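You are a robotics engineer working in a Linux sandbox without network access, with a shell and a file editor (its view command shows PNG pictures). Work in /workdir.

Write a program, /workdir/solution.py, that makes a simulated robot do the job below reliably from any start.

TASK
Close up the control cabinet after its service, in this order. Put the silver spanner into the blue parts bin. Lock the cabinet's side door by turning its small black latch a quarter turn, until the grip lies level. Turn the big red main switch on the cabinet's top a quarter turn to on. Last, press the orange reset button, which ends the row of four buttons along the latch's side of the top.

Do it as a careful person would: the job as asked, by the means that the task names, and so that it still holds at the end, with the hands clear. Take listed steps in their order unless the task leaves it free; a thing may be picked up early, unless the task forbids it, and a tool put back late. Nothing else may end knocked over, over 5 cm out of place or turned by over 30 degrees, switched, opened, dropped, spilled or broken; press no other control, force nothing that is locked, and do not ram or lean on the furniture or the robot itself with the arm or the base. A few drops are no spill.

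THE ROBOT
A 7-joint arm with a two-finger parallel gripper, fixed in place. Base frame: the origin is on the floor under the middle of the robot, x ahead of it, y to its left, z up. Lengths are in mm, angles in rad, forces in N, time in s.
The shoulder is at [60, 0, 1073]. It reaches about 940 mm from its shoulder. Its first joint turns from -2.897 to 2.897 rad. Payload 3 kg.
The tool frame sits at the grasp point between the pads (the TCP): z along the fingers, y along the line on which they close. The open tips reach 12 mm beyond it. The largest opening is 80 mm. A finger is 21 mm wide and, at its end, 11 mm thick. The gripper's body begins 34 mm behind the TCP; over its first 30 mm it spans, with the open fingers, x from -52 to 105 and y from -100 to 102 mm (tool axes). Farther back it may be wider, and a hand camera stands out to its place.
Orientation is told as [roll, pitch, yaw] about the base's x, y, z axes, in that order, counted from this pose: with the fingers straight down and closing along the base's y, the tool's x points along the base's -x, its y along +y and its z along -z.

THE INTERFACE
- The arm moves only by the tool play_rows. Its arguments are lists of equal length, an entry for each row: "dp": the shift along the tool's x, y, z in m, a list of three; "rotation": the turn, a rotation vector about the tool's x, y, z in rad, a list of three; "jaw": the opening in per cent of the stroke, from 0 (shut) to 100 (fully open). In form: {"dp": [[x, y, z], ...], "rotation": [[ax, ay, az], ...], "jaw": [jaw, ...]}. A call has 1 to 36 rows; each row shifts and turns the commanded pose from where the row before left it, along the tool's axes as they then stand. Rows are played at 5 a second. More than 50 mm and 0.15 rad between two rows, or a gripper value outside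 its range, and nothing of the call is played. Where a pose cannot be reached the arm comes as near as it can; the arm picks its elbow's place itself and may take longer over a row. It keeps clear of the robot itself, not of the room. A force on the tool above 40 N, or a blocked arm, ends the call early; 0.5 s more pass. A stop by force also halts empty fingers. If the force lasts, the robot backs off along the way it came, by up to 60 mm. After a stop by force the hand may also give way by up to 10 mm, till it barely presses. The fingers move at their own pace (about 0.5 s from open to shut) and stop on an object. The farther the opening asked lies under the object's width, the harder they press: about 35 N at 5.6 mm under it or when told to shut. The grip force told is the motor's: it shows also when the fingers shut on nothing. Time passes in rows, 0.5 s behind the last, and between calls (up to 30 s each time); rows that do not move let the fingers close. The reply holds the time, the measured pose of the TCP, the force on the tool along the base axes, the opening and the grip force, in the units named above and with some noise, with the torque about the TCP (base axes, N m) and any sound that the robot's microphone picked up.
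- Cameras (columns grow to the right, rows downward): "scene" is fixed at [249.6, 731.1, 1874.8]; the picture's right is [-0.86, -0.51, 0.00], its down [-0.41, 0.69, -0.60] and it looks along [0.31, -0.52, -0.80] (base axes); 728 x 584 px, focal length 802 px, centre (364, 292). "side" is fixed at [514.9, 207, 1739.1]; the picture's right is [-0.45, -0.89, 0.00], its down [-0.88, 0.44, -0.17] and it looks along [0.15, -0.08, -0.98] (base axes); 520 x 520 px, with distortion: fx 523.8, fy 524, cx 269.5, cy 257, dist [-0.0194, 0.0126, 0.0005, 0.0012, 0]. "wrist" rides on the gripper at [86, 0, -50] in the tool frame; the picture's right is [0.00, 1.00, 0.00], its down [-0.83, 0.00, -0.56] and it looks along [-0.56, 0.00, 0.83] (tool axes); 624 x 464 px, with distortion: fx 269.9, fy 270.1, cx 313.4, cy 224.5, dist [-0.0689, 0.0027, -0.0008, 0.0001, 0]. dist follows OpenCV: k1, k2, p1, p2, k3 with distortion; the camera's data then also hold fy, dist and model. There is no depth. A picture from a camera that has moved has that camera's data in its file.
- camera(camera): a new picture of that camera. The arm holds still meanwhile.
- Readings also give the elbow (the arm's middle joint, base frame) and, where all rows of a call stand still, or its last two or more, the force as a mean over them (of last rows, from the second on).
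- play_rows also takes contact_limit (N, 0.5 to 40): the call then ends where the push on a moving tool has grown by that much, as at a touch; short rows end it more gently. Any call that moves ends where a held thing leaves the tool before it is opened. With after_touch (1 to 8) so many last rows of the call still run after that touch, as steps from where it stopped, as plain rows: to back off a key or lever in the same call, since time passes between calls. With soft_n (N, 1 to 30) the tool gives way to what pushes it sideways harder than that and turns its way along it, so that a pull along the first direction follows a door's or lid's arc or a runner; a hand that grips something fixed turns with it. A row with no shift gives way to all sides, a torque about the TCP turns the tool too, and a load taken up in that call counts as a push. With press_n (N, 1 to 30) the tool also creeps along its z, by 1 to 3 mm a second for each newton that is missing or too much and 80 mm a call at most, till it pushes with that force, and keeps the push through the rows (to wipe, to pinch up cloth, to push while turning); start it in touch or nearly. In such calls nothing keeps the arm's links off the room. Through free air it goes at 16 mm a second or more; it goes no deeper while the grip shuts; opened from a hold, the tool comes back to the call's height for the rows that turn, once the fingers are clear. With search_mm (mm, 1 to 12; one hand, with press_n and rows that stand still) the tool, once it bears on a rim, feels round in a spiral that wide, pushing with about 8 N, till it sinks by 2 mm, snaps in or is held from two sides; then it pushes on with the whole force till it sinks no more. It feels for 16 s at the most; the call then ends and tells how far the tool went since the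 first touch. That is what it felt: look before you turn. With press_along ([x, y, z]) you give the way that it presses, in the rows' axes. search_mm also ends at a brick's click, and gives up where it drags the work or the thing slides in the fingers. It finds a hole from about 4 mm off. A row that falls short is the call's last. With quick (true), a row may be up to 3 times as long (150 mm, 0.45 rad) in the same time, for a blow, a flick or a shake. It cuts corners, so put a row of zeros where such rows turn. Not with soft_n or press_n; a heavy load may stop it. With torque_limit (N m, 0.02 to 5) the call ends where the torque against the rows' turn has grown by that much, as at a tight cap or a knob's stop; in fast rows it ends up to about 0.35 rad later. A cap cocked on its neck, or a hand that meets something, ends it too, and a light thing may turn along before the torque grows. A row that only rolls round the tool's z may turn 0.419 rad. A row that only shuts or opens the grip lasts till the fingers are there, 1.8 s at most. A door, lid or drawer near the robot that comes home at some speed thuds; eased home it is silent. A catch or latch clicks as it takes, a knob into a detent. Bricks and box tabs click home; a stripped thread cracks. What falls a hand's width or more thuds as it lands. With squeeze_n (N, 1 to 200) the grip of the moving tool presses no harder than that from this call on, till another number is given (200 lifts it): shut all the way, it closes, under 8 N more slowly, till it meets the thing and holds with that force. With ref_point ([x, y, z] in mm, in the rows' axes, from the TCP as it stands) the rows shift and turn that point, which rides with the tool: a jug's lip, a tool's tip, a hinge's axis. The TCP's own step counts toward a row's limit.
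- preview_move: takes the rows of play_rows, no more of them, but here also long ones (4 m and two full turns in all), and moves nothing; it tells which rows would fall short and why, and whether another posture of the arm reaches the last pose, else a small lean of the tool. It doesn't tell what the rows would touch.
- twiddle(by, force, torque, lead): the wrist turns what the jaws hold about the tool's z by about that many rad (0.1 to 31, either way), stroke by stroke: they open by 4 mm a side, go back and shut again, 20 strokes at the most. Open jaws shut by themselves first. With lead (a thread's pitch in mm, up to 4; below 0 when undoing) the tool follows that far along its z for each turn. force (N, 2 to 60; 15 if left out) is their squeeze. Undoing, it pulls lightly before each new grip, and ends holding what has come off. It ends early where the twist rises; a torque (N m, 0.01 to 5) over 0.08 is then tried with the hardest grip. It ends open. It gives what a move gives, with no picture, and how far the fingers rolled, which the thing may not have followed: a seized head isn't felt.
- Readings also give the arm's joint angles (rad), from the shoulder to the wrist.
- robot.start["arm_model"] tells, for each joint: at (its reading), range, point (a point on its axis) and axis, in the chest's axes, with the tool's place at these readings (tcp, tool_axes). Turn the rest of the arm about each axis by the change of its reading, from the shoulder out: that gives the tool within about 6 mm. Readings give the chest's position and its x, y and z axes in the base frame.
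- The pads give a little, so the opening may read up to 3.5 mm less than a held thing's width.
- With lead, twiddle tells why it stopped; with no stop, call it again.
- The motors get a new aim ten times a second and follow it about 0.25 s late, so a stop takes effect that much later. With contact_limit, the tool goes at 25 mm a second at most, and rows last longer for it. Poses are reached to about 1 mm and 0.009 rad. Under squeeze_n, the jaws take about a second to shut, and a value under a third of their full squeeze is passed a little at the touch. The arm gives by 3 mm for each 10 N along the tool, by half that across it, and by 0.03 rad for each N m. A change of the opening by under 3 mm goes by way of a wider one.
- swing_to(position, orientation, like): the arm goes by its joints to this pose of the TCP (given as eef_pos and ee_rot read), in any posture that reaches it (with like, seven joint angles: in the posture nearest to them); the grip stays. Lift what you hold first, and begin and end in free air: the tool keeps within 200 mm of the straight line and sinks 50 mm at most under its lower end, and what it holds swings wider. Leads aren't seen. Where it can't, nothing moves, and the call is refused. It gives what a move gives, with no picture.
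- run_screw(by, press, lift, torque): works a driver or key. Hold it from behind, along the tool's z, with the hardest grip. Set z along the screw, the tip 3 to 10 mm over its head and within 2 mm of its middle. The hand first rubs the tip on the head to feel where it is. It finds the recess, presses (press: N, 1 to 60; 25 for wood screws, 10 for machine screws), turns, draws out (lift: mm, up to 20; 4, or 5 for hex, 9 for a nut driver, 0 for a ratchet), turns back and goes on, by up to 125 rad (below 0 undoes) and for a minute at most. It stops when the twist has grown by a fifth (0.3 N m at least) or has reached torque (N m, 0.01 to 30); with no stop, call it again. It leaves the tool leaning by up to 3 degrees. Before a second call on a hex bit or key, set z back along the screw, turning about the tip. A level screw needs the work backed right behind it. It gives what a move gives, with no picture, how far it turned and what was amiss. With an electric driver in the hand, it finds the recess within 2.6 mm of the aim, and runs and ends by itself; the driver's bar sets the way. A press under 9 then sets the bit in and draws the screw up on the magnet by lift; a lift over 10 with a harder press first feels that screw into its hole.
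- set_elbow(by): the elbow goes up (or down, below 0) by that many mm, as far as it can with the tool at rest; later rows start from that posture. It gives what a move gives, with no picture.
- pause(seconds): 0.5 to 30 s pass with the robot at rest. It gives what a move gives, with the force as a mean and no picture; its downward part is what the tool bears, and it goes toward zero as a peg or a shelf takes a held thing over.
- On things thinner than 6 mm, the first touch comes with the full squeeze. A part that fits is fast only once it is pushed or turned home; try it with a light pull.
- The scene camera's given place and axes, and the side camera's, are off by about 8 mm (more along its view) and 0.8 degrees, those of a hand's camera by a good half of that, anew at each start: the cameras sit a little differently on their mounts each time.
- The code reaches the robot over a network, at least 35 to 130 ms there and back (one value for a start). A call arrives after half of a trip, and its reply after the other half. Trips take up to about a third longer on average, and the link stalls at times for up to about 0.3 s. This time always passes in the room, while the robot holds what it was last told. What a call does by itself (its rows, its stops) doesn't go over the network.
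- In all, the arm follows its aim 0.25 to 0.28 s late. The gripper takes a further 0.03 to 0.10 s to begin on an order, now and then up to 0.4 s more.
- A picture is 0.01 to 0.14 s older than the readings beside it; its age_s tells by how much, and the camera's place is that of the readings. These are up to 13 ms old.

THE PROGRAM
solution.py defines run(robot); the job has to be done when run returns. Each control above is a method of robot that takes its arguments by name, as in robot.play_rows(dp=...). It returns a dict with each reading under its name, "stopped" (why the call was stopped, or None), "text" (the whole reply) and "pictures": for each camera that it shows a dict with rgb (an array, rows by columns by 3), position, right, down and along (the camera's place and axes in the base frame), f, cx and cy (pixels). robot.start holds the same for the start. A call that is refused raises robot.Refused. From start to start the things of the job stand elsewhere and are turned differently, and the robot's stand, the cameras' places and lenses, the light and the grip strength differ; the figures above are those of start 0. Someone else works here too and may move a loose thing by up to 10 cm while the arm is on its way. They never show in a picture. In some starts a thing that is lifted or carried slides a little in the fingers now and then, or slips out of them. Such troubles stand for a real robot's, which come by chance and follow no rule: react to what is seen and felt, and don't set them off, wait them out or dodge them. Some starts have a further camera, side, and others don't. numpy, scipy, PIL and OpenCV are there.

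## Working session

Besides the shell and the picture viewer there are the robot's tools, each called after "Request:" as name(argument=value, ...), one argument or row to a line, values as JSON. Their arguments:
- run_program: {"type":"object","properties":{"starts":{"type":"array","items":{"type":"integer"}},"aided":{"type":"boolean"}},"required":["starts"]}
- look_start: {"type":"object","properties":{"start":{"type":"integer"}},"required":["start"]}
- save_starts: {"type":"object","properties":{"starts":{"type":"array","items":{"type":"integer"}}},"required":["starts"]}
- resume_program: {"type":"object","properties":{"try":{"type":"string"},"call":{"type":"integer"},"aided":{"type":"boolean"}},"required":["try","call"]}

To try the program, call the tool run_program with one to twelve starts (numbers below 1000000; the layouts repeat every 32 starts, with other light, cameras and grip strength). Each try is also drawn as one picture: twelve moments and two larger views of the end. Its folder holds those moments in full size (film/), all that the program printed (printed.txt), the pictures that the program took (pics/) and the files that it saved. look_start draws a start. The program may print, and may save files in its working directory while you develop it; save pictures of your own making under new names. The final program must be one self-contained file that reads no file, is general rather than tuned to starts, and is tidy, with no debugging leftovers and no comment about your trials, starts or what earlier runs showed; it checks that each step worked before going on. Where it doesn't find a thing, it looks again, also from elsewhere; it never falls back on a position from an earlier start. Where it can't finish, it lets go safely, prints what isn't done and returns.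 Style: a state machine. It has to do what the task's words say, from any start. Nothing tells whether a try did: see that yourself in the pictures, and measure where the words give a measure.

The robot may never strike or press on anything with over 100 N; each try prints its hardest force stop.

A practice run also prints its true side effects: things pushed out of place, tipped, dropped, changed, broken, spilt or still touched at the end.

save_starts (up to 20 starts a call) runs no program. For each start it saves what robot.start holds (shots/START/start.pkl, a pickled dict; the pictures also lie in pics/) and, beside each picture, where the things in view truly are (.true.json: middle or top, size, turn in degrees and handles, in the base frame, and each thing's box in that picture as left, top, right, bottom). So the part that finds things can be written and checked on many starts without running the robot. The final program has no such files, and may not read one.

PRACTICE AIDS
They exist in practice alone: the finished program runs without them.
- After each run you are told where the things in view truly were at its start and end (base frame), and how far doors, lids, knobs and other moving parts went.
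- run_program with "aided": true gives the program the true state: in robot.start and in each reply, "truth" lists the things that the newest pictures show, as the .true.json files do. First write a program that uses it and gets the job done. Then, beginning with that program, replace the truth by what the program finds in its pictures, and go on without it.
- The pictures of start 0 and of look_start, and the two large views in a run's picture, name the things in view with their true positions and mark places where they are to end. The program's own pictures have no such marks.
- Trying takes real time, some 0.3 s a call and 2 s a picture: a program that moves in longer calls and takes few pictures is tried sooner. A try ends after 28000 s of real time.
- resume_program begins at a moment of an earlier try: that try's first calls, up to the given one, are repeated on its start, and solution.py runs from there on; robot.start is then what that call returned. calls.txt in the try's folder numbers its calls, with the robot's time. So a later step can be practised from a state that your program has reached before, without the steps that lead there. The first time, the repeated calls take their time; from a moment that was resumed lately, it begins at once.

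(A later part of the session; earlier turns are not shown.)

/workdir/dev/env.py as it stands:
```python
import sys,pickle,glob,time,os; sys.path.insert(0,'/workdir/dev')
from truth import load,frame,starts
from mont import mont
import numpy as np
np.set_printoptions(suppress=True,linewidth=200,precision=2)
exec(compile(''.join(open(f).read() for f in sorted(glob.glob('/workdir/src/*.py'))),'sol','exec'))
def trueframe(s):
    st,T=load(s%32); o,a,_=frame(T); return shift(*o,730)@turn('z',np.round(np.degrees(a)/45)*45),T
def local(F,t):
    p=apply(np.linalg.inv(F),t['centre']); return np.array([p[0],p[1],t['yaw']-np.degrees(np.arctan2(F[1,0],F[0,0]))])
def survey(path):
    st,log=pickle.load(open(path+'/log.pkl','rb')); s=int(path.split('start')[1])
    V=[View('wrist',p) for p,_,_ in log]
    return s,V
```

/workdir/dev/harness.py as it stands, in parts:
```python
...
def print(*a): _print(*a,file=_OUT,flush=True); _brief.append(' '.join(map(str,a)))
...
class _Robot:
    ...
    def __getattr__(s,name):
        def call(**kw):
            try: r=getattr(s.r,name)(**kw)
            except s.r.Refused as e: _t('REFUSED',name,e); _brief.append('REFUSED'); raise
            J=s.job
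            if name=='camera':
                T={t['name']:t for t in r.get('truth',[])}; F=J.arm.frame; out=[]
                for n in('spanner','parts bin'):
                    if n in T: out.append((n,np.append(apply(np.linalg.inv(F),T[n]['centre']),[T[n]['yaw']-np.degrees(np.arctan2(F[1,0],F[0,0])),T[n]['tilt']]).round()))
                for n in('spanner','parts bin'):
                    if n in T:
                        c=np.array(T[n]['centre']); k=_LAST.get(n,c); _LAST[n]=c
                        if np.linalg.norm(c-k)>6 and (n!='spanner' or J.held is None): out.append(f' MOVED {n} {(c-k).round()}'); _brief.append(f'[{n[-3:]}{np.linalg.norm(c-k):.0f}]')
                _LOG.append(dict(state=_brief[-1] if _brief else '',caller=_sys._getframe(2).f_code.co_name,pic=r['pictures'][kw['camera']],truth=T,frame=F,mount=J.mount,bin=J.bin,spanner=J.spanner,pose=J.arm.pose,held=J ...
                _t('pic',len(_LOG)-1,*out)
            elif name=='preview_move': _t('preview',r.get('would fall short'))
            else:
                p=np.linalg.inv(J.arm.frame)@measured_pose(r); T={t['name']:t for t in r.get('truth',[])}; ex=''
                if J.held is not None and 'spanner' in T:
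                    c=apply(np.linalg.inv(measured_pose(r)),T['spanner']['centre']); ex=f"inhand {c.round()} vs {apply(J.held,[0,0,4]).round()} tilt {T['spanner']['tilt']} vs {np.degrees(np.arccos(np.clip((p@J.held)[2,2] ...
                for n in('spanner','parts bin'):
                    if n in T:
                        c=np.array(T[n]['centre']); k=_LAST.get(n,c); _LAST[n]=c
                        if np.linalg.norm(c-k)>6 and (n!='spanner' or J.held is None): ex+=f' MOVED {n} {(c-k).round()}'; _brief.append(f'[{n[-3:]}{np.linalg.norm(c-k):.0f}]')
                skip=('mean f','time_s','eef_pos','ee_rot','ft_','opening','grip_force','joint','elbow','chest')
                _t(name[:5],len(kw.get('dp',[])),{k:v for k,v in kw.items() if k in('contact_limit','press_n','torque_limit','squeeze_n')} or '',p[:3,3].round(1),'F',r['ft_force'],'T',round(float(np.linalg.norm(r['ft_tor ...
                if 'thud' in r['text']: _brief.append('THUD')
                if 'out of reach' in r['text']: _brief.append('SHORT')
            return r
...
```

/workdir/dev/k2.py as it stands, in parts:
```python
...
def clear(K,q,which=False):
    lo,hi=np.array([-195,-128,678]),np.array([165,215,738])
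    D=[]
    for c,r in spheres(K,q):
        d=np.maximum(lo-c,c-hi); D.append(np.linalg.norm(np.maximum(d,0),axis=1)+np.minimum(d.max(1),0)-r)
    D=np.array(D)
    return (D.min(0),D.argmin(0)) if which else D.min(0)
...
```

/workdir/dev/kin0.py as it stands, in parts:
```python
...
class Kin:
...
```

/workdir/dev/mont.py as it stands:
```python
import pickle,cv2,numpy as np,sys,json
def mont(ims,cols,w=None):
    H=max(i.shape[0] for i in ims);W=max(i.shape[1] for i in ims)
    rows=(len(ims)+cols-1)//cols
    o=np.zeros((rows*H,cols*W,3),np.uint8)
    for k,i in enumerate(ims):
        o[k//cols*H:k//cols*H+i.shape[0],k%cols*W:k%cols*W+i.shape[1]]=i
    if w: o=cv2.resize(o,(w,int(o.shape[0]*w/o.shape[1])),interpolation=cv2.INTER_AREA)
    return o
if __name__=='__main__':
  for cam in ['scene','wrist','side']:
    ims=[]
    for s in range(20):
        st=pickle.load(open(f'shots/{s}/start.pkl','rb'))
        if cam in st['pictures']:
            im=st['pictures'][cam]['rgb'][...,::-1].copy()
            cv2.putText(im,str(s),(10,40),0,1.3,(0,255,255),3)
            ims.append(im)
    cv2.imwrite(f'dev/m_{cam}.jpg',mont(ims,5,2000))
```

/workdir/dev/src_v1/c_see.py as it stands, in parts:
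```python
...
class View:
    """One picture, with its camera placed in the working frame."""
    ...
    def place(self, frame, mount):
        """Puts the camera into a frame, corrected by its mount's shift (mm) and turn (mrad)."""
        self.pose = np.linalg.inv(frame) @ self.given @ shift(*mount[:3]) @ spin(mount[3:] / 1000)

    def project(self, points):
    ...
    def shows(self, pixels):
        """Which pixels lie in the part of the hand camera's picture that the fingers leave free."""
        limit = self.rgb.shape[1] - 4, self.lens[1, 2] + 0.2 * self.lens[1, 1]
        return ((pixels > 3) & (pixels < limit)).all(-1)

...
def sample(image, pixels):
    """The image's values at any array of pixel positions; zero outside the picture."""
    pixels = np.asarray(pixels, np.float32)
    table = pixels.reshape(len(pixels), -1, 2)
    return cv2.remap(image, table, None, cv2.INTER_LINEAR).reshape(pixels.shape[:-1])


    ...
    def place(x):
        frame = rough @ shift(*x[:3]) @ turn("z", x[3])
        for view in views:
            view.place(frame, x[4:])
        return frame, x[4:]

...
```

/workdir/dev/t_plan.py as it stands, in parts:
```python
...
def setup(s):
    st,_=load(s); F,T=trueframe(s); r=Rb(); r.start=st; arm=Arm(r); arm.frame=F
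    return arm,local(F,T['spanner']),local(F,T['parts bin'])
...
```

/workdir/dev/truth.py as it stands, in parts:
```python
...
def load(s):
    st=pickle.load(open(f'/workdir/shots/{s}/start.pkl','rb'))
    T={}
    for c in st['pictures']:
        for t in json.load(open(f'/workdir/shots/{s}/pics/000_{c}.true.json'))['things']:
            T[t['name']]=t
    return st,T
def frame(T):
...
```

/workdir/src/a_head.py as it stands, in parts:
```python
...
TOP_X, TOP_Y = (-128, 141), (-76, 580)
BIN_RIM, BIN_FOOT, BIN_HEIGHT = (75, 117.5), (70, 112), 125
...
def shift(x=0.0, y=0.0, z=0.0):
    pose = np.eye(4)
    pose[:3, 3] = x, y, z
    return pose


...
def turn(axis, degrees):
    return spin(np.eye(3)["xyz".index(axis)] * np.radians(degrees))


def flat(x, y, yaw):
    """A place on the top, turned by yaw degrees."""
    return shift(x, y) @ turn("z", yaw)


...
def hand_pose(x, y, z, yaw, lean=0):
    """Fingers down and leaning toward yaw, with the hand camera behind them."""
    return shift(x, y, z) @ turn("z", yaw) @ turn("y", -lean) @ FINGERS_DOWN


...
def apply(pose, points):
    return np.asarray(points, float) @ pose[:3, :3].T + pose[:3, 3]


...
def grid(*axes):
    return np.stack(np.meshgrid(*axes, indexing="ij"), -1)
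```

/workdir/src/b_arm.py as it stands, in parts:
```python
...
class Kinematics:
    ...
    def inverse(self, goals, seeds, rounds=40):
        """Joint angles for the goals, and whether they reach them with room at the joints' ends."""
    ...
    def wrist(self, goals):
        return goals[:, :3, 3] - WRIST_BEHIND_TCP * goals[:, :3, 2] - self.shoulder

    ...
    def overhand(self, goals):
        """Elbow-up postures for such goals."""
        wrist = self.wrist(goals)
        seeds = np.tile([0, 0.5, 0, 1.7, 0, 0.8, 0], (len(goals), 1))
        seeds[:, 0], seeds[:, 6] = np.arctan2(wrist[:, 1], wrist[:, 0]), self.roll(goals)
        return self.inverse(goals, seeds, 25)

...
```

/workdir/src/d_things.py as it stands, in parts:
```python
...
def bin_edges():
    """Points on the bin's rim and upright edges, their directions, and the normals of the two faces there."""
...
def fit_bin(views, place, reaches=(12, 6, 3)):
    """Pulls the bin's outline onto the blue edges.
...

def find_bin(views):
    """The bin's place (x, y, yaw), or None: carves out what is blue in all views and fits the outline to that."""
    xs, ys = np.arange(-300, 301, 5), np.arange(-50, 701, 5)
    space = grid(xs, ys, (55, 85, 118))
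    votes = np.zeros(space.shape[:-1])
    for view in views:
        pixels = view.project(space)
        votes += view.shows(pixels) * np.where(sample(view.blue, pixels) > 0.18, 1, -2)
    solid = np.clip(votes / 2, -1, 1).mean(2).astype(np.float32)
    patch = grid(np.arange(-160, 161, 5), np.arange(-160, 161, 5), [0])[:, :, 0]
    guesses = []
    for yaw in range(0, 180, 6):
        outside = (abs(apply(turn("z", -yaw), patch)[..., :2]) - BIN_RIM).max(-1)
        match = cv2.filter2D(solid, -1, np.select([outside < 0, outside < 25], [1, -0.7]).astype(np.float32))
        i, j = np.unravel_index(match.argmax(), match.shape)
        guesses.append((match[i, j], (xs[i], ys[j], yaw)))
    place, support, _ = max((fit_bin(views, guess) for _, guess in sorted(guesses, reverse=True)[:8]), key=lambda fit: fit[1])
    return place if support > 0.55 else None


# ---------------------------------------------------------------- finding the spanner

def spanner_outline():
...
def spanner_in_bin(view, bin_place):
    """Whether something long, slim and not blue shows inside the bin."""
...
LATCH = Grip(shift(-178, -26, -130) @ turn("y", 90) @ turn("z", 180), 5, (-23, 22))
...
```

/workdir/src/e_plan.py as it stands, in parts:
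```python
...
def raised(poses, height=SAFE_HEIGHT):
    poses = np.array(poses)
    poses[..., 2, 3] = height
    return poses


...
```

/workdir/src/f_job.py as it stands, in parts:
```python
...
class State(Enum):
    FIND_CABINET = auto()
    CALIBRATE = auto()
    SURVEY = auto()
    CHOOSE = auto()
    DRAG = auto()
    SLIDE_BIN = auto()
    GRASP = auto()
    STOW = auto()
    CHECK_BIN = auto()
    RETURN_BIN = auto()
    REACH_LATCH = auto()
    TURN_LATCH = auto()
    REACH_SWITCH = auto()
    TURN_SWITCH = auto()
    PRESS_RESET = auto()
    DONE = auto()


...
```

View /workdir/dev/v2.jpg

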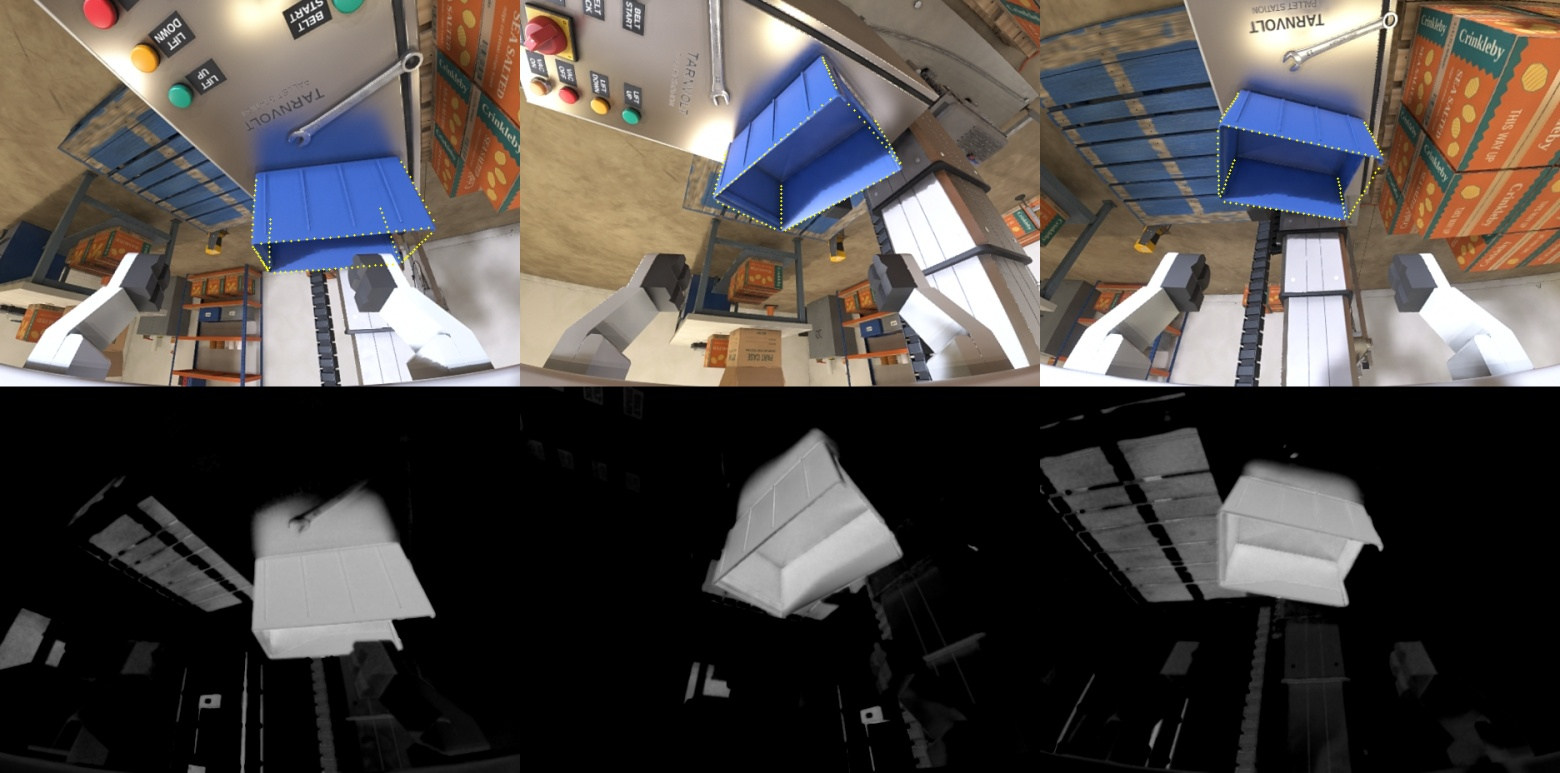

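View /workdir/dev/v.jpg

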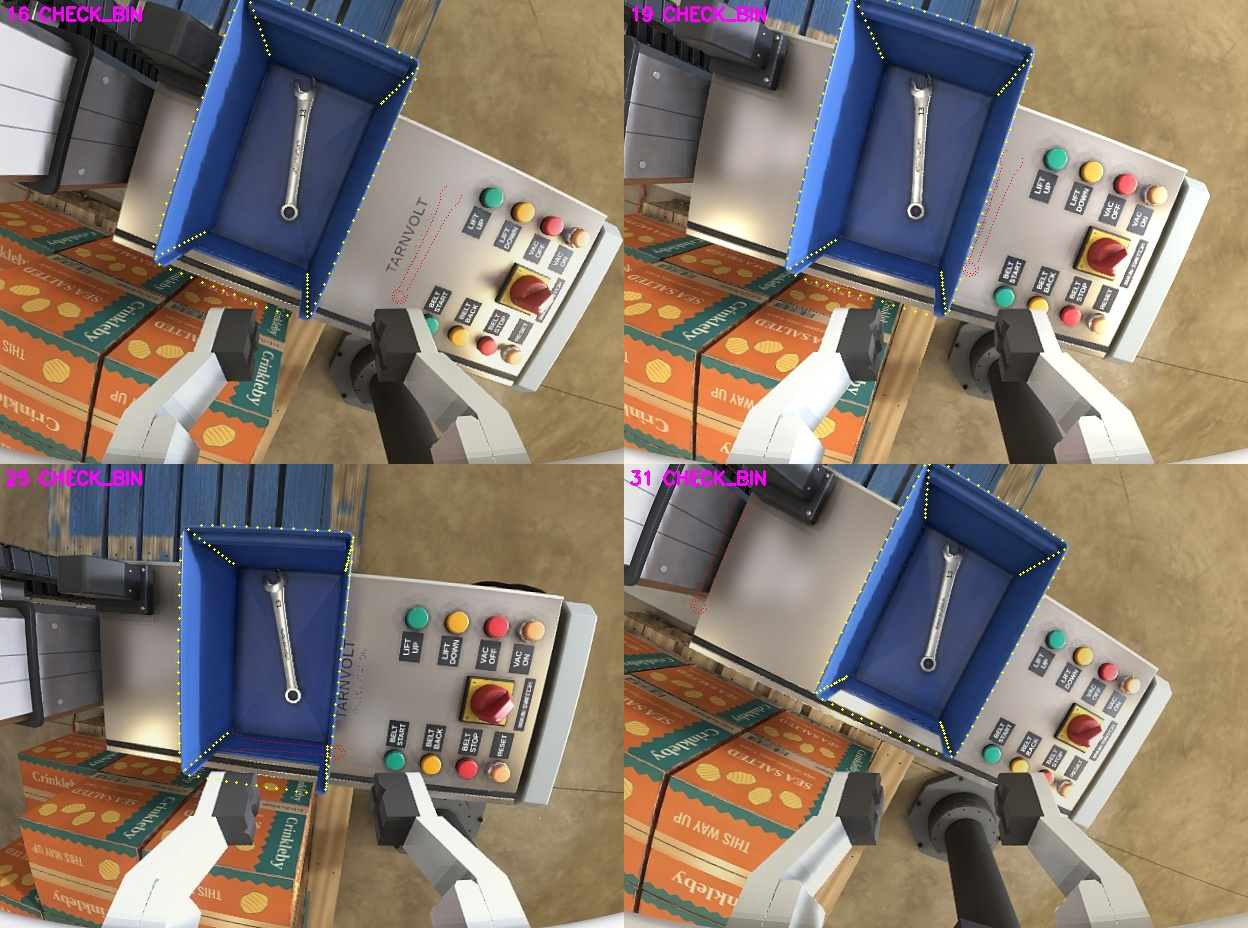

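```bash
cd /workdir; cat > dev/data.py <<'E'
from env import *
def logs(pattern='runs/01[2-9]_*','x'[:0] and None):
    pass
E
cat > dev/data.py <<'E'
from env import *
def runs(first=12):
    for d in sorted(glob.glob('/workdir/runs/*')):
        if int(os.path.basename(d)[:3])>=first and os.path.exists(d+'/log.pkl'):
            L=pickle.load(open(d+'/log.pkl','rb'))
            if len(L)<6 or not isinstance(L[0],dict) or not L[5]['truth']: continue
            F,M=L[-1]['frame'],L[-1]['mount']
            for e in L:
                e['view']=v=View(e['pic']); v.place(F,M); e['F']=F
                for n,k in(('spanner','tsp'),('parts bin','tbin')):
                    e[k]=local(F,e['truth'][n]) if n in e['truth'] else None
                e['spz']=apply(np.linalg.inv(F),e['truth']['spanner']['centre'])[2] if 'spanner' in e['truth'] else None
            yield os.path.basename(d),L
def surveys(L):
    g=[]
    for i,e in enumerate(L):
        if e['caller'] in('look_from',) and e['state'] in('SURVEY','CALIBRATE') or e['state'].startswith('['): pass
    i=0; out=[L[:6]]; i=6
    while i<len(L):
        if L[i]['state']=='SURVEY' and i+5<=len(L): out.append(L[i:i+5]); i+=5
        else: i+=1
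    return out
E
sed -i "s/state=_brief\[-1\] if _brief else ''/state=[b for b in _brief if b.isupper() and b not in('SHORT','THUD','REFUSED')][-1]/" dev/harness.py
cat > dev/b1.py <<'E'
from data import *
for name,L in runs():
    if 'start24' not in name: continue
    views=[e['view'] for e in L[:6]]; t=L[5]['tbin']
    xs, ys = np.arange(-300, 301, 5), np.arange(-50, 701, 5)
    space = grid(xs, ys, (55, 85, 118))
    votes = np.zeros(space.shape[:-1])
    for view in views:
        pixels = view.project(space)
        votes += view.shows(pixels) * np.where(sample(view.blue, pixels) > 0.18, 1, -2)
    solid = np.clip(votes / 2, -1, 1).mean(2).astype(np.float32)
    patch = grid(np.arange(-160, 161, 5), np.arange(-160, 161, 5), [0])[:, :, 0]
    guesses = []
    for yaw in range(0, 180, 6):
        outside = (abs(apply(turn("z", -yaw), patch)[..., :2]) - BIN_RIM).max(-1)
        match = cv2.filter2D(solid, -1, np.select([outside < 0, outside < 25], [1, -0.7]).astype(np.float32))
        i, j = np.unravel_index(match.argmax(), match.shape)
        guesses.append((match[i, j], (xs[i], ys[j], yaw)))
    print(t)
    for m,g in guesses: print(int(m),np.array(g),end='; ')
E
OMP_NUM_THREADS=1 python dev/b1.py
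```

```text
[  11.23  380.26 -108.74]
1153 [-10 375   0]; 1177 [ -5 370   6]; 1152 [  0 370  12]; 1146 [ 10 370  18]; 1140 [ 10 365  24]; 1142 [ 15 365  30]; 1143 [ 15 365  36]; 1135 [ 20 370  42]; 1137 [  0 350  48]; 1157 [ -5 345  54]; 1181 [ -5 340  60]; 1188 [  0 340  66]; 1200 [  0 340  72]; 1202 [  5 345  78]; 1219 [ 10 345  84]; 1209 [ 10 345  90]; 1198 [ 10 345  96]; 1168 [ 10 350 102]; 1167 [ 10 355 108]; 1167 [ 10 360 114]; 1170 [  5 365 120]; 1157 [  5 365 126]; 1143 [  0 370 132]; 1134 [ -5 375 138]; 1135 [-10 380 144]; 1142 [-20 385 150]; 1183 [-25 390 156]; 1216 [-25 390 162]; 1220 [-20 385 168]; 1210 [-15 375 174]; 
```

```bash
cd /workdir; python - <<'E'
p='src/d_things.py'; s=open(p).read()
i=s.index("def find_bin(views):"); j=s.index("# ---------------------------------------------------------------- finding the spanner")
s=s[:i]+'''def find_bin(views):
    """The bin's place (x, y, yaw), or None: tries its outline all over the top, for blue inside and none outside."""
    cell, corner = 5, np.array([-300, -50, 0])
    space = corner + cell * grid(range(125), range(155), range(28))
    blue = []
    for view in views:
        pixels = view.project(space)
        blue.append(np.where(view.shows(pixels), np.clip(sample(view.blue, pixels), 0.1, 0.5), np.nan).ravel())
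    points, _, face_a, face_b = bin_edges()
    centres = grid(np.arange(*TOP_X, 10), np.arange(130, TOP_Y[1] - 20, 10), [0]).reshape(-1, 3)
    guesses = []
    for yaw in range(0, 180, 6):
        sides = [apply(turn("z", yaw), points + depth * (face_a + face_b)) + centres[:, None] for depth in (-7, 7)]
        inner, outer = (np.ravel_multi_index(np.round((side - corner) / cell).astype(int).T, space.shape[:3]) for side in sides)
        match = sum(np.nansum(part[inner] - part[outer], 0) for part in blue)
        guesses.append((match.max(), (*centres[match.argmax(), :2], yaw)))
    fits = [fit_bin(views, guess) for _, guess in sorted(guesses, reverse=True)[:6]]
    place, support, _ = max(fits, key=lambda fit: fit[1] * np.sqrt(fit[2]))
    return place if support > 0.55 else None


'''+s[j:]
open(p,'w').write(s)
E
cat > dev/b2.py <<'E'
from data import *
def err(p,t): return None if p is None else np.array([*(p-t)[:2],(p[2]-t[2]+90)%180-90]).round(1)
for name,L in runs():
    t=L[5]['tbin']; t0=time.time(); V=[e['view'] for e in L[:6]]
    a=find_bin(V); dt=time.time()-t0
    print(name,err(a,t),fit_bin(V,t)[1].round(2),f'{dt:.1f}s',[err(find_bin([v]),t) for v in V[3:]], err(find_bin(V[4:]),t))
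S=pickle.load(open('dev/surv.pkl','rb'))
for s,(pics,(F,M)) in S.items():
    V=[View(p) for p in pics]
    for v in V: v.place(F,M['wrist'])
    t=local(F,trueframe(s)[1]['parts bin']); print(s,len(V),err(find_bin(V),t))
E
OMP_NUM_THREADS=1 timeout 500 python dev/b2.py
```

```text
012_start0 [-0.3  1.5 -2. ] 0.83 2.0s [array([ 15. , -67.2,  44.9]), array([ 2.1,  1.7, -1.9]), array([7.1, 4.2, 0.1])] [ 0.3  1.9 -1.8]
012_start15 [-0.1  0.3 -1.2] 0.84 1.4s [None, array([-0.1,  1.2, -1.5]), array([-0.2, -0.3, -0.3])] [-0.2  0.5 -1.2]
013_start12 [-0.5  0.6  1.4] 0.73 1.4s [None, array([-2.3,  0.4,  0.2]), array([-0.2,  0.9,  2. ])] [-1.5  0.6  0.7]
013_start15 [-0.5  0.1 -1. ] 0.84 1.5s [None, array([-0.6,  0.8, -1.4]), array([-0.3, -0.7, -0. ])] [-0.6  0.1 -1.1]
013_start24 [ 0.5  0.5 -0.6] 0.79 1.7s [array([  2.7, -24.9, -14.6]), array([-1.9,  1.9, -1.8]), array([-0.1,  1.1, -0.6])] [-0.4  1.3 -1. ]
013_start28 [-0.4 -0.4 -0.2] 0.85 1.6s [array([-1.1, -1.9,  0.1]), array([-1.8,  0.3, -0.8]), array([ 0. , -0.1, -0.2])] [-0.2 -0.  -0.1]
013_start3 [-0.3  0.3  0.6] 0.84 1.4s [array([-41.6, -62.9, -46.9]), array([-0.9,  0.5,  0.6]), array([ 1. , -1.1,  0.9])] [-0.3  0.   0.8]
013_start9 [-0.3  0.5 -0.6] 0.77 1.5s [array([-0.1, -0.5, -1. ]), array([-0. ,  0.9, -0.2]), array([-1.6,  0.7, -0.8])] [-1.1  1.  -0.4]
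12 6 [-0.4  1.1  1.2]
14 6 [-1.  -0.6  0.1]
17 6 [ 0.3  0.5 -0.2]
28 6 [-0.2 -0.2 -0.1]
4 6 [ 0.  -0.1  0. ]
5 6 [ 0.3 -0.2  0. ]
6 6 [ 0.2 -0.3 -0. ]
8 6 [ 0.8  0.  -0.1]
```

```bash
cd /workdir; cat > dev/c1.py <<'E'
from data import *
ims=[]
for name,L in runs():
    for k,e in enumerate(L):
        if e['state']!='CHECK_BIN' and not(e['state'].startswith('[') and e['caller']=='look_from' and abs(e['pose'][2,3]-270)<1): continue
        view=e['view']; place=fit_bin([view],e['bin'])[0]; pose=flat(*place)
        floor = grid(np.arange(-BIN_FOOT[0], BIN_FOOT[0]), np.arange(-BIN_FOOT[1], BIN_FOOT[1]), [8.0])[:, :, 0]
        pixels = view.project(apply(pose, floor)); blue=sample(view.blue,pixels)
        ims.append(np.dstack([np.clip(blue/np.median(blue)*160,0,255).astype(np.uint8)]*3))
        print(name,k,np.median(blue).round(2),np.percentile(blue,3).round(2),e['tsp'].round(),e['spz'].round(),spanner_in_bin(view,place))
cv2.imwrite('dev/v.jpg',mont(ims,5))
E
OMP_NUM_THREADS=1 python dev/c1.py; cat dev/k4.py | head -40; cat dev/t_plan.py
```

```text
012_start0 22 0.31 -0.01 [ 74. 370. 170.] 8.0 True
012_start15 16 0.3 -0.0 [  12.  373. -179.] 9.0 True
013_start12 12 0.3 -0.01 [ 26. 309.  48.] 8.0 True
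013_start15 9 0.3 -0.0 [  12.  384. -166.] 9.0 True
013_start24 22 0.29 -0.04 [ 44. 372. 131.] 8.0 True
013_start3 15 0.26 0.22 [  45.  142. -109.] 4.0 False
013_start3 23 0.26 0.22 [  53.  134. -107.] 4.0 False
013_start3 31 0.26 0.22 [  62.  127. -103.] 4.0 False
013_start3 40 0.25 -0.08 [ -32.  384. -205.] 8.0 True
013_start9 16 0.28 -0.06 [ 55. 361.  14.] 8.0 True
013_start9 19 0.29 -0.05 [ 55. 273.  15.] 8.0 False
013_start9 25 0.34 -0.06 [ 55. 273.  15.] 8.0 False
013_start9 31 0.31 -0.02 [ 55. 273.  15.] 8.0 True
import sys; sys.path.insert(0,'/workdir/dev')
from k2 import *
def route(lam,back=30):
    R=rz(-lam)@rot([0,-np.pi/2,0])@DOWN@rz(np.pi); g=np.array([-173,-26,-130.]); pre=g-R[:,2]*back
    side=pre+[0,70,0]; top=side+[0,0,300]; R2=R@rz(np.pi/2)
    return [(top,R),(side,R),(pre,R),(g,R),(g,R2),(pre,R2),(side,R2),(top,R2)]
seen=set()
for s in range(32):
    st,T=load(s); o,a,_=frame(T); C=rz(a); o=np.append(o,730)
    key=tuple((o/10).round())
    if key in seen: continue
    seen.add(key); K=Kin(st); print(s,np.degrees(a).round(),o)
    for lam in(0,8,16,24):
        W=[(o+C@p,C@R) for p,R in route(np.radians(lam))]
        w=W[3][0]-207*W[3][1][:,2]
        q,e=K.ik(*W[3],[[np.arctan2(w[1],w[0]-60),.9,0,2.3,-2,1.5,.1]],.05); qg=q[0].copy()
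        for k in (2,1,0): q,e=K.ik(*W[k],q,.05)
        q0=q[0].copy(); out=[];E=0;lim=9
        for (p0,R0),(p1,R1) in zip(W,W[1:]):
            c=[]
            for t in np.linspace(0,1,9)[1:]:
                q,e=K.ik(p0+(p1-p0)*t,R0@rot(Rot.from_matrix(R0.T@R1).as_rotvec()*t),q,.05,8); c.append(clear(K,q)[0]);E=max(E,e[0]); lim=min(lim,(q-K.lim[:,0]).min(),(K.lim[:,1]-q).min())
            out.append(min(c))
        print('   ',lam,np.round(out),'E',round(E,1),'lim',round(lim,2),q0,qg)
from env import *
class Rb: pass
def setup(s):
    st,_=load(s); F,T=trueframe(s); r=Rb(); r.start=st; arm=Arm(r); arm.frame=F
    return arm,local(F,T['spanner']),local(F,T['parts bin'])
def yl(p):
    yaw=np.degrees(heading(p)); z=(turn('z',-yaw)@p)[:3,2]; return '%s y%.0f l%.0f r%.0f'%(p[:3,3].round(),yaw,np.degrees(np.arctan2(z[0],-z[2])),np.degrees(np.arcsin(z[1])))
if __name__=='__main__':
  for s in map(int,sys.argv[1:]):
    arm,sp,b=setup(s); t=time.time(); out=[]
    for k in range(3):
        P=plan_for(arm,b,sp)
        if P is None: out.append('NONE'); break
        out.append('%s %s %s'%(P.action.name,yl(P.pose),'' if P.shift is None else P.shift[:2]))
        if P.action==State.GRASP:
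            held=np.linalg.inv(P.pose)@flat(*sp); r=Planner(arm,b,10).release(held,P.pose)[0]
            c=(r@held); out.append('REL %s h%.0f low%.0f q7 %.1f>%.1f'%(yl(r),c[2,3],apply(c,SPANNER_POINTS)[:,2].min(),arm.posture(P.pose)[6],arm.posture(r)[6])); break
        if P.action==State.DRAG: sp=sp+P.shift
        else: b=b+P.shift
    print(s,' | '.join(out),round(time.time()-t,1),flush=True)
```

View /workdir/dev/v.jpg

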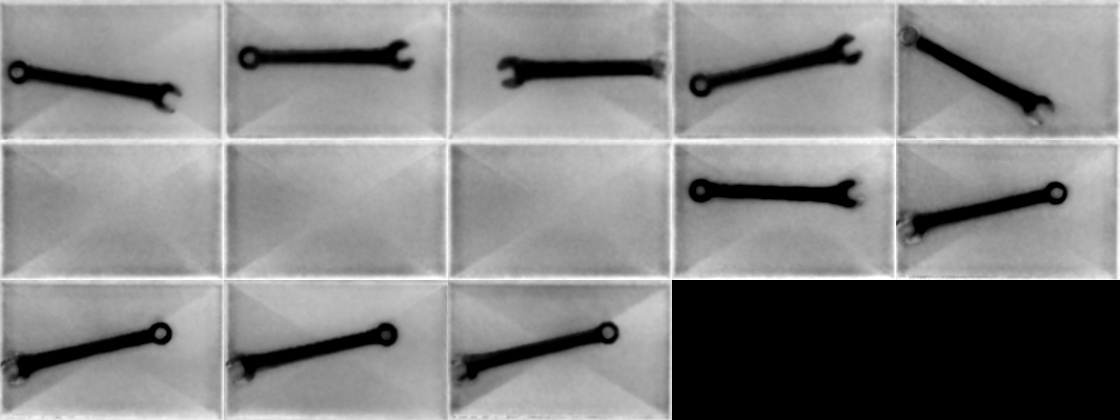

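```bash
cd /workdir; cat dev/k2.py | head -20; cat > dev/l2.py <<'E'
from t_plan import *
import k2
seen=set()
def push(th,lean,yaw=0): return shift(*apply(LATCH.face@turn('z',th),(17+5*th/90,-5,5)))@hand_pose(0,0,0,yaw,lean)@shift(-10.5,11,-12)
for s in range(32):
    arm,sp,b=setup(s); key=tuple((arm.frame[:3,3]/10).round())
    if key in seen: continue
    seen.add(key); K=k2.Kin(load(s)[0]); out=''
    for lean in(40,45,55):
        P=np.array([raised(shift(x=-30)@push(-30,lean),200),shift(x=-30)@push(-30,lean),push(-30,lean),push(45,lean),push(90,lean)])
        q,ok=arm.model.overhand(arm.frame@P)
        out+=f' | {lean}: {ok.all()} clr {min(k2.clear(K,q)):.0f} q6 {q[:,5].min():.2f} q4 {q[:,3].max():.2f} q7 {q[2,6]:.1f}'
    print(s,arm.frame[:2,3].round(),np.degrees(np.arctan2(arm.frame[1,0],arm.frame[0,0])).round(),out)
print(arm.model.limits.T)
E
OMP_NUM_THREADS=1 python dev/l2.py
```

```text
import sys; sys.path.insert(0,'/workdir/dev')
from kin0 import *; from truth import *; from vis0 import rot,rz
np.set_printoptions(suppress=True,linewidth=200,precision=2)
DOWN=np.diag([-1.,1,-1])
def spheres(K,q):
    x,Q,P,A=K.fk(q); W=P[:,4]; f=A[:,4]; b=A[:,5]; z=Q[:,:,2]
    S=[(W+b*t,52) for t in (0,40,75)]+[(W+b*80-f*60,42),(W+b*75-f*120,40),(W+b*45-f*180,45),(W-f*260,60)]+[(x-z*t,45) for t in(245,207,160,120)]
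    return S
def clear(K,q,which=False):
    lo,hi=np.array([-195,-128,678]),np.array([165,215,738])
    D=[]
    for c,r in spheres(K,q):
        d=np.maximum(lo-c,c-hi); D.append(np.linalg.norm(np.maximum(d,0),axis=1)+np.minimum(d.max(1),0)-r)
    D=np.array(D)
    return (D.min(0),D.argmin(0)) if which else D.min(0)
if __name__=='__main__':
  st,T=load(9);K=Kin(st)
  print('stops',clear(K,np.array([[1.155,0.705,0.058,2.644,-1.932,1.682,0.18],[1.15,1.04,0.02,2.22,-1.98,1.63,0.1],[1.65,1.18,-0.38,2.18,-1.72,1.24,0.23],[1.68,1.19,-0.41,2.18,-1.7,1.21,1.66],[0.98,0.76,-0.02,2.52,-2.18,1.64,0.12],[0.72,0.77,0.18,2.54,-2.28,1.77,1.78]]),True))
  seen=set()
  for s in range(32):
0 [623.  33.] -45.0  | 40: False clr 63 q6 -0.17 q4 2.57 q7 1.9 | 45: False clr 43 q6 -0.11 q4 2.56 q7 1.9 | 55: False clr 14 q6 0.04 q4 2.55 q7 1.9
1 [667. 214.] 0.0  | 40: False clr 23 q6 -0.38 q4 2.63 q7 1.0 | 45: False clr 5 q6 -0.38 q4 2.64 q7 1.1 | 55: False clr -21 q6 -0.38 q4 2.84 q7 1.4
2 [ 623. -108.] -45.0  | 40: False clr 63 q6 -0.38 q4 2.75 q7 1.9 | 45: False clr 53 q6 -0.38 q4 2.75 q7 1.9 | 55: False clr 18 q6 -0.36 q4 2.76 q7 1.8
3 [320. 623.] 45.0  | 40: False clr 19 q6 -0.38 q4 2.54 q7 1.1 | 45: False clr 8 q6 -0.38 q4 2.55 q7 1.2 | 55: False clr 14 q6 -0.38 q4 2.58 q7 1.3
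4 [417. 464.] 0.0  | 40: False clr 54 q6 -0.05 q4 2.45 q7 1.9 | 45: False clr 53 q6 0.01 q4 2.44 q7 1.9 | 55: False clr 53 q6 0.16 q4 2.43 q7 1.9
5 [367. 514.] 0.0  | 40: False clr 104 q6 0.13 q4 2.31 q7 1.9 | 45: False clr 103 q6 0.19 q4 2.31 q7 1.9 | 55: False clr 85 q6 0.35 q4 2.34 q7 1.9
8 [667. 314.] 0.0  | 40: False clr 44 q6 -0.38 q4 2.49 q7 1.3 | 45: False clr 27 q6 -0.38 q4 2.50 q7 1.4 | 55: False clr 30 q6 -0.38 q4 2.53 q7 1.4
9 [617. 264.] 0.0  | 40: False clr -2 q6 -0.38 q4 2.70 q7 1.4 | 45: False clr -19 q6 -0.38 q4 2.71 q7 1.5 | 55: False clr -38 q6 -0.38 q4 2.74 q7 1.5
10 [ 623. -179.] -45.0  | 40: False clr 56 q6 -0.38 q4 2.76 q7 1.6 | 45: False clr 48 q6 -0.38 q4 2.77 q7 1.7 | 55: False clr 37 q6 -0.38 q4 2.80 q7 1.7
12 [517. 364.] 0.0  | 40: False clr -34 q6 -0.38 q4 2.66 q7 1.9 | 45: False clr -47 q6 -0.36 q4 2.66 q7 1.9 | 55: False clr -29 q6 -0.23 q4 2.67 q7 1.9
14 [658.  69.] -45.0  | 40: False clr 94 q6 -0.05 q4 2.42 q7 1.9 | 45: False clr 78 q6 0.00 q4 2.41 q7 1.9 | 55: False clr 56 q6 0.14 q4 2.40 q7 1.9
15 [567. 314.] 0.0  | 40: False clr -17 q6 -0.38 q4 2.71 q7 1.8 | 45: False clr -32 q6 -0.38 q4 2.71 q7 1.9 | 55: False clr -53 q6 -0.38 q4 2.73 q7 1.8
17 [ 314. -567.] -90.0  | 40: False clr 21 q6 -0.38 q4 2.69 q7 1.3 | 45: False clr 8 q6 -0.38 q4 2.70 q7 1.4 | 55: False clr 28 q6 -0.38 q4 2.74 q7 1.5
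19 [623. -37.] -45.0  | 40: False clr 65 q6 -0.35 q4 2.68 q7 1.9 | 45: False clr 48 q6 -0.30 q4 2.68 q7 1.9 | 55: False clr 9 q6 -0.16 q4 2.67 q7 1.9
25 [588.  69.] -45.0  | 40: False clr 30 q6 -0.09 q4 2.58 q7 1.9 | 45: False clr 20 q6 -0.02 q4 2.57 q7 1.9 | 55: False clr 4 q6 0.15 q4 2.55 q7 1.9
27 [320. 694.] 45.0  | 40: False clr 95 q6 -0.38 q4 2.34 q7 1.1 | 45: False clr 85 q6 -0.38 q4 2.34 q7 1.1 | 55: False clr 91 q6 -0.38 q4 2.37 q7 1.1
28 [ 694. -391.] -45.0  | 40: False clr 157 q6 -0.38 q4 2.57 q7 0.6 | 45: False clr 144 q6 -0.38 q4 2.55 q7 0.7 | 55: False clr 123 q6 -0.38 q4 2.63 q7 1.1
31 [767. 214.] 0.0  | 40: False clr 119 q6 -0.38 q4 2.44 q7 0.8 | 45: False clr 103 q6 -0.38 q4 2.60 q7 0.9 | 55: False clr 71 q6 -0.38 q4 2.61 q7 1.1
[[-2.86 -1.73 -2.86  0.1  -2.86 -0.58 -3.65]
 [ 2.86  1.73  2.86  3.04  2.86  3.12  2.08]]
```

```bash
cd /workdir; cat > dev/l2.py <<'E'
from t_plan import *
import k2
seen={}
for s in range(32):
    arm,sp,b=setup(s); seen.setdefault(tuple((arm.frame[:3,3]/10).round()),(s,arm,k2.Kin(load(s)[0])))
def push(th,lean,phi):
    R=turn('x',phi)@turn('z',-lean)@LATCH.face@turn('z',90); R[:3,3]=0
    return shift(*apply(LATCH.face@turn('z',th),(17+5*th/90,-5,5)))@R@shift(-10.5,-11,-12)
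print(push(0,40,0).round(2))
for phi in(0,15,30,45):
  for lean in(25,35,45):
    rows=[]
    for s,arm,K in seen.values():
        c=shift(x=-25)@push(-30,lean,phi)
        P=np.array([push(-30,lean,phi),push(45,lean,phi),push(90,lean,phi),c,raised(c,50),raised(c,220)])
        w=arm.model.wrist(arm.frame@P); seeds=np.tile([0,1.2,0.05,1.7,-1.5,1.6,1.4],(len(P),1)); seeds[:,0]=np.arctan2(w[:,1],w[:,0])
        q,ok=arm.model.inverse(arm.frame@P,seeds)
        lim=np.minimum(q-arm.model.limits[:,0],arm.model.limits[:,1]-q)
        rows.append((s,ok.all(),k2.clear(K,q).min(),lim.min(),lim.min(0).argmin()+1))
    r=np.array(rows); print(phi,lean,'bad',r[r[:,1]==0,0],'clr',r[:,2].min().round(),r[r[:,2].argmin(),0],'lim',r[:,3].min().round(2),r[r[:,3].argmin(),[0,4]], (r[:,3]<.3).sum())
E
OMP_NUM_THREADS=1 python dev/l2.py
```

```text
[[  -0.64   -0.      0.77 -175.44]
 [  -0.77   -0.     -0.64   -5.24]
 [   0.     -1.      0.   -102.  ]
 [   0.      0.      0.      1.  ]]
0 25 bad [5.] clr 18.0 9.0 lim 0.2 [5. 2.] 2
0 35 bad [5.] clr 45.0 9.0 lim 0.2 [5. 2.] 3
0 45 bad [ 4.  5. 14.] clr 77.0 9.0 lim 0.2 [4. 2.] 6
15 25 bad [ 1.  9. 10. 17.] clr 21.0 9.0 lim 0.2 [1. 7.] 12
15 35 bad [] clr 43.0 9.0 lim 0.23 [5. 2.] 6
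15 45 bad [5.] clr 71.0 9.0 lim 0.2 [5. 2.] 1
30 25 bad [ 0.  1.  2.  3.  4.  8.  9. 10. 12. 14. 15. 17. 19. 25. 27. 28. 31.] clr 12.0 9.0 lim 0.2 [0. 7.] 18
30 35 bad [ 0.  1.  2.  3.  8.  9. 10. 12. 15. 17. 19. 25. 28. 31.] clr 44.0 15.0 lim 0.2 [0. 7.] 17
30 45 bad [ 1.  2.  9. 10. 15. 17. 19. 25.] clr 70.0 9.0 lim 0.2 [1. 7.] 12
45 25 bad [ 0.  1.  2.  3.  4.  5.  8.  9. 10. 12. 14. 15. 17. 19. 25. 27. 28. 31.] clr -25.0 15.0 lim 0.2 [0. 7.] 18
45 35 bad [ 0.  1.  2.  3.  4.  5.  8.  9. 10. 12. 14. 15. 17. 19. 25. 27. 28. 31.] clr 22.0 9.0 lim 0.2 [0. 7.] 18
45 45 bad [ 0.  1.  2.  3.  4.  5.  8.  9. 10. 12. 14. 15. 17. 19. 25. 27. 28. 31.] clr 64.0 15.0 lim 0.2 [0. 7.] 18
```

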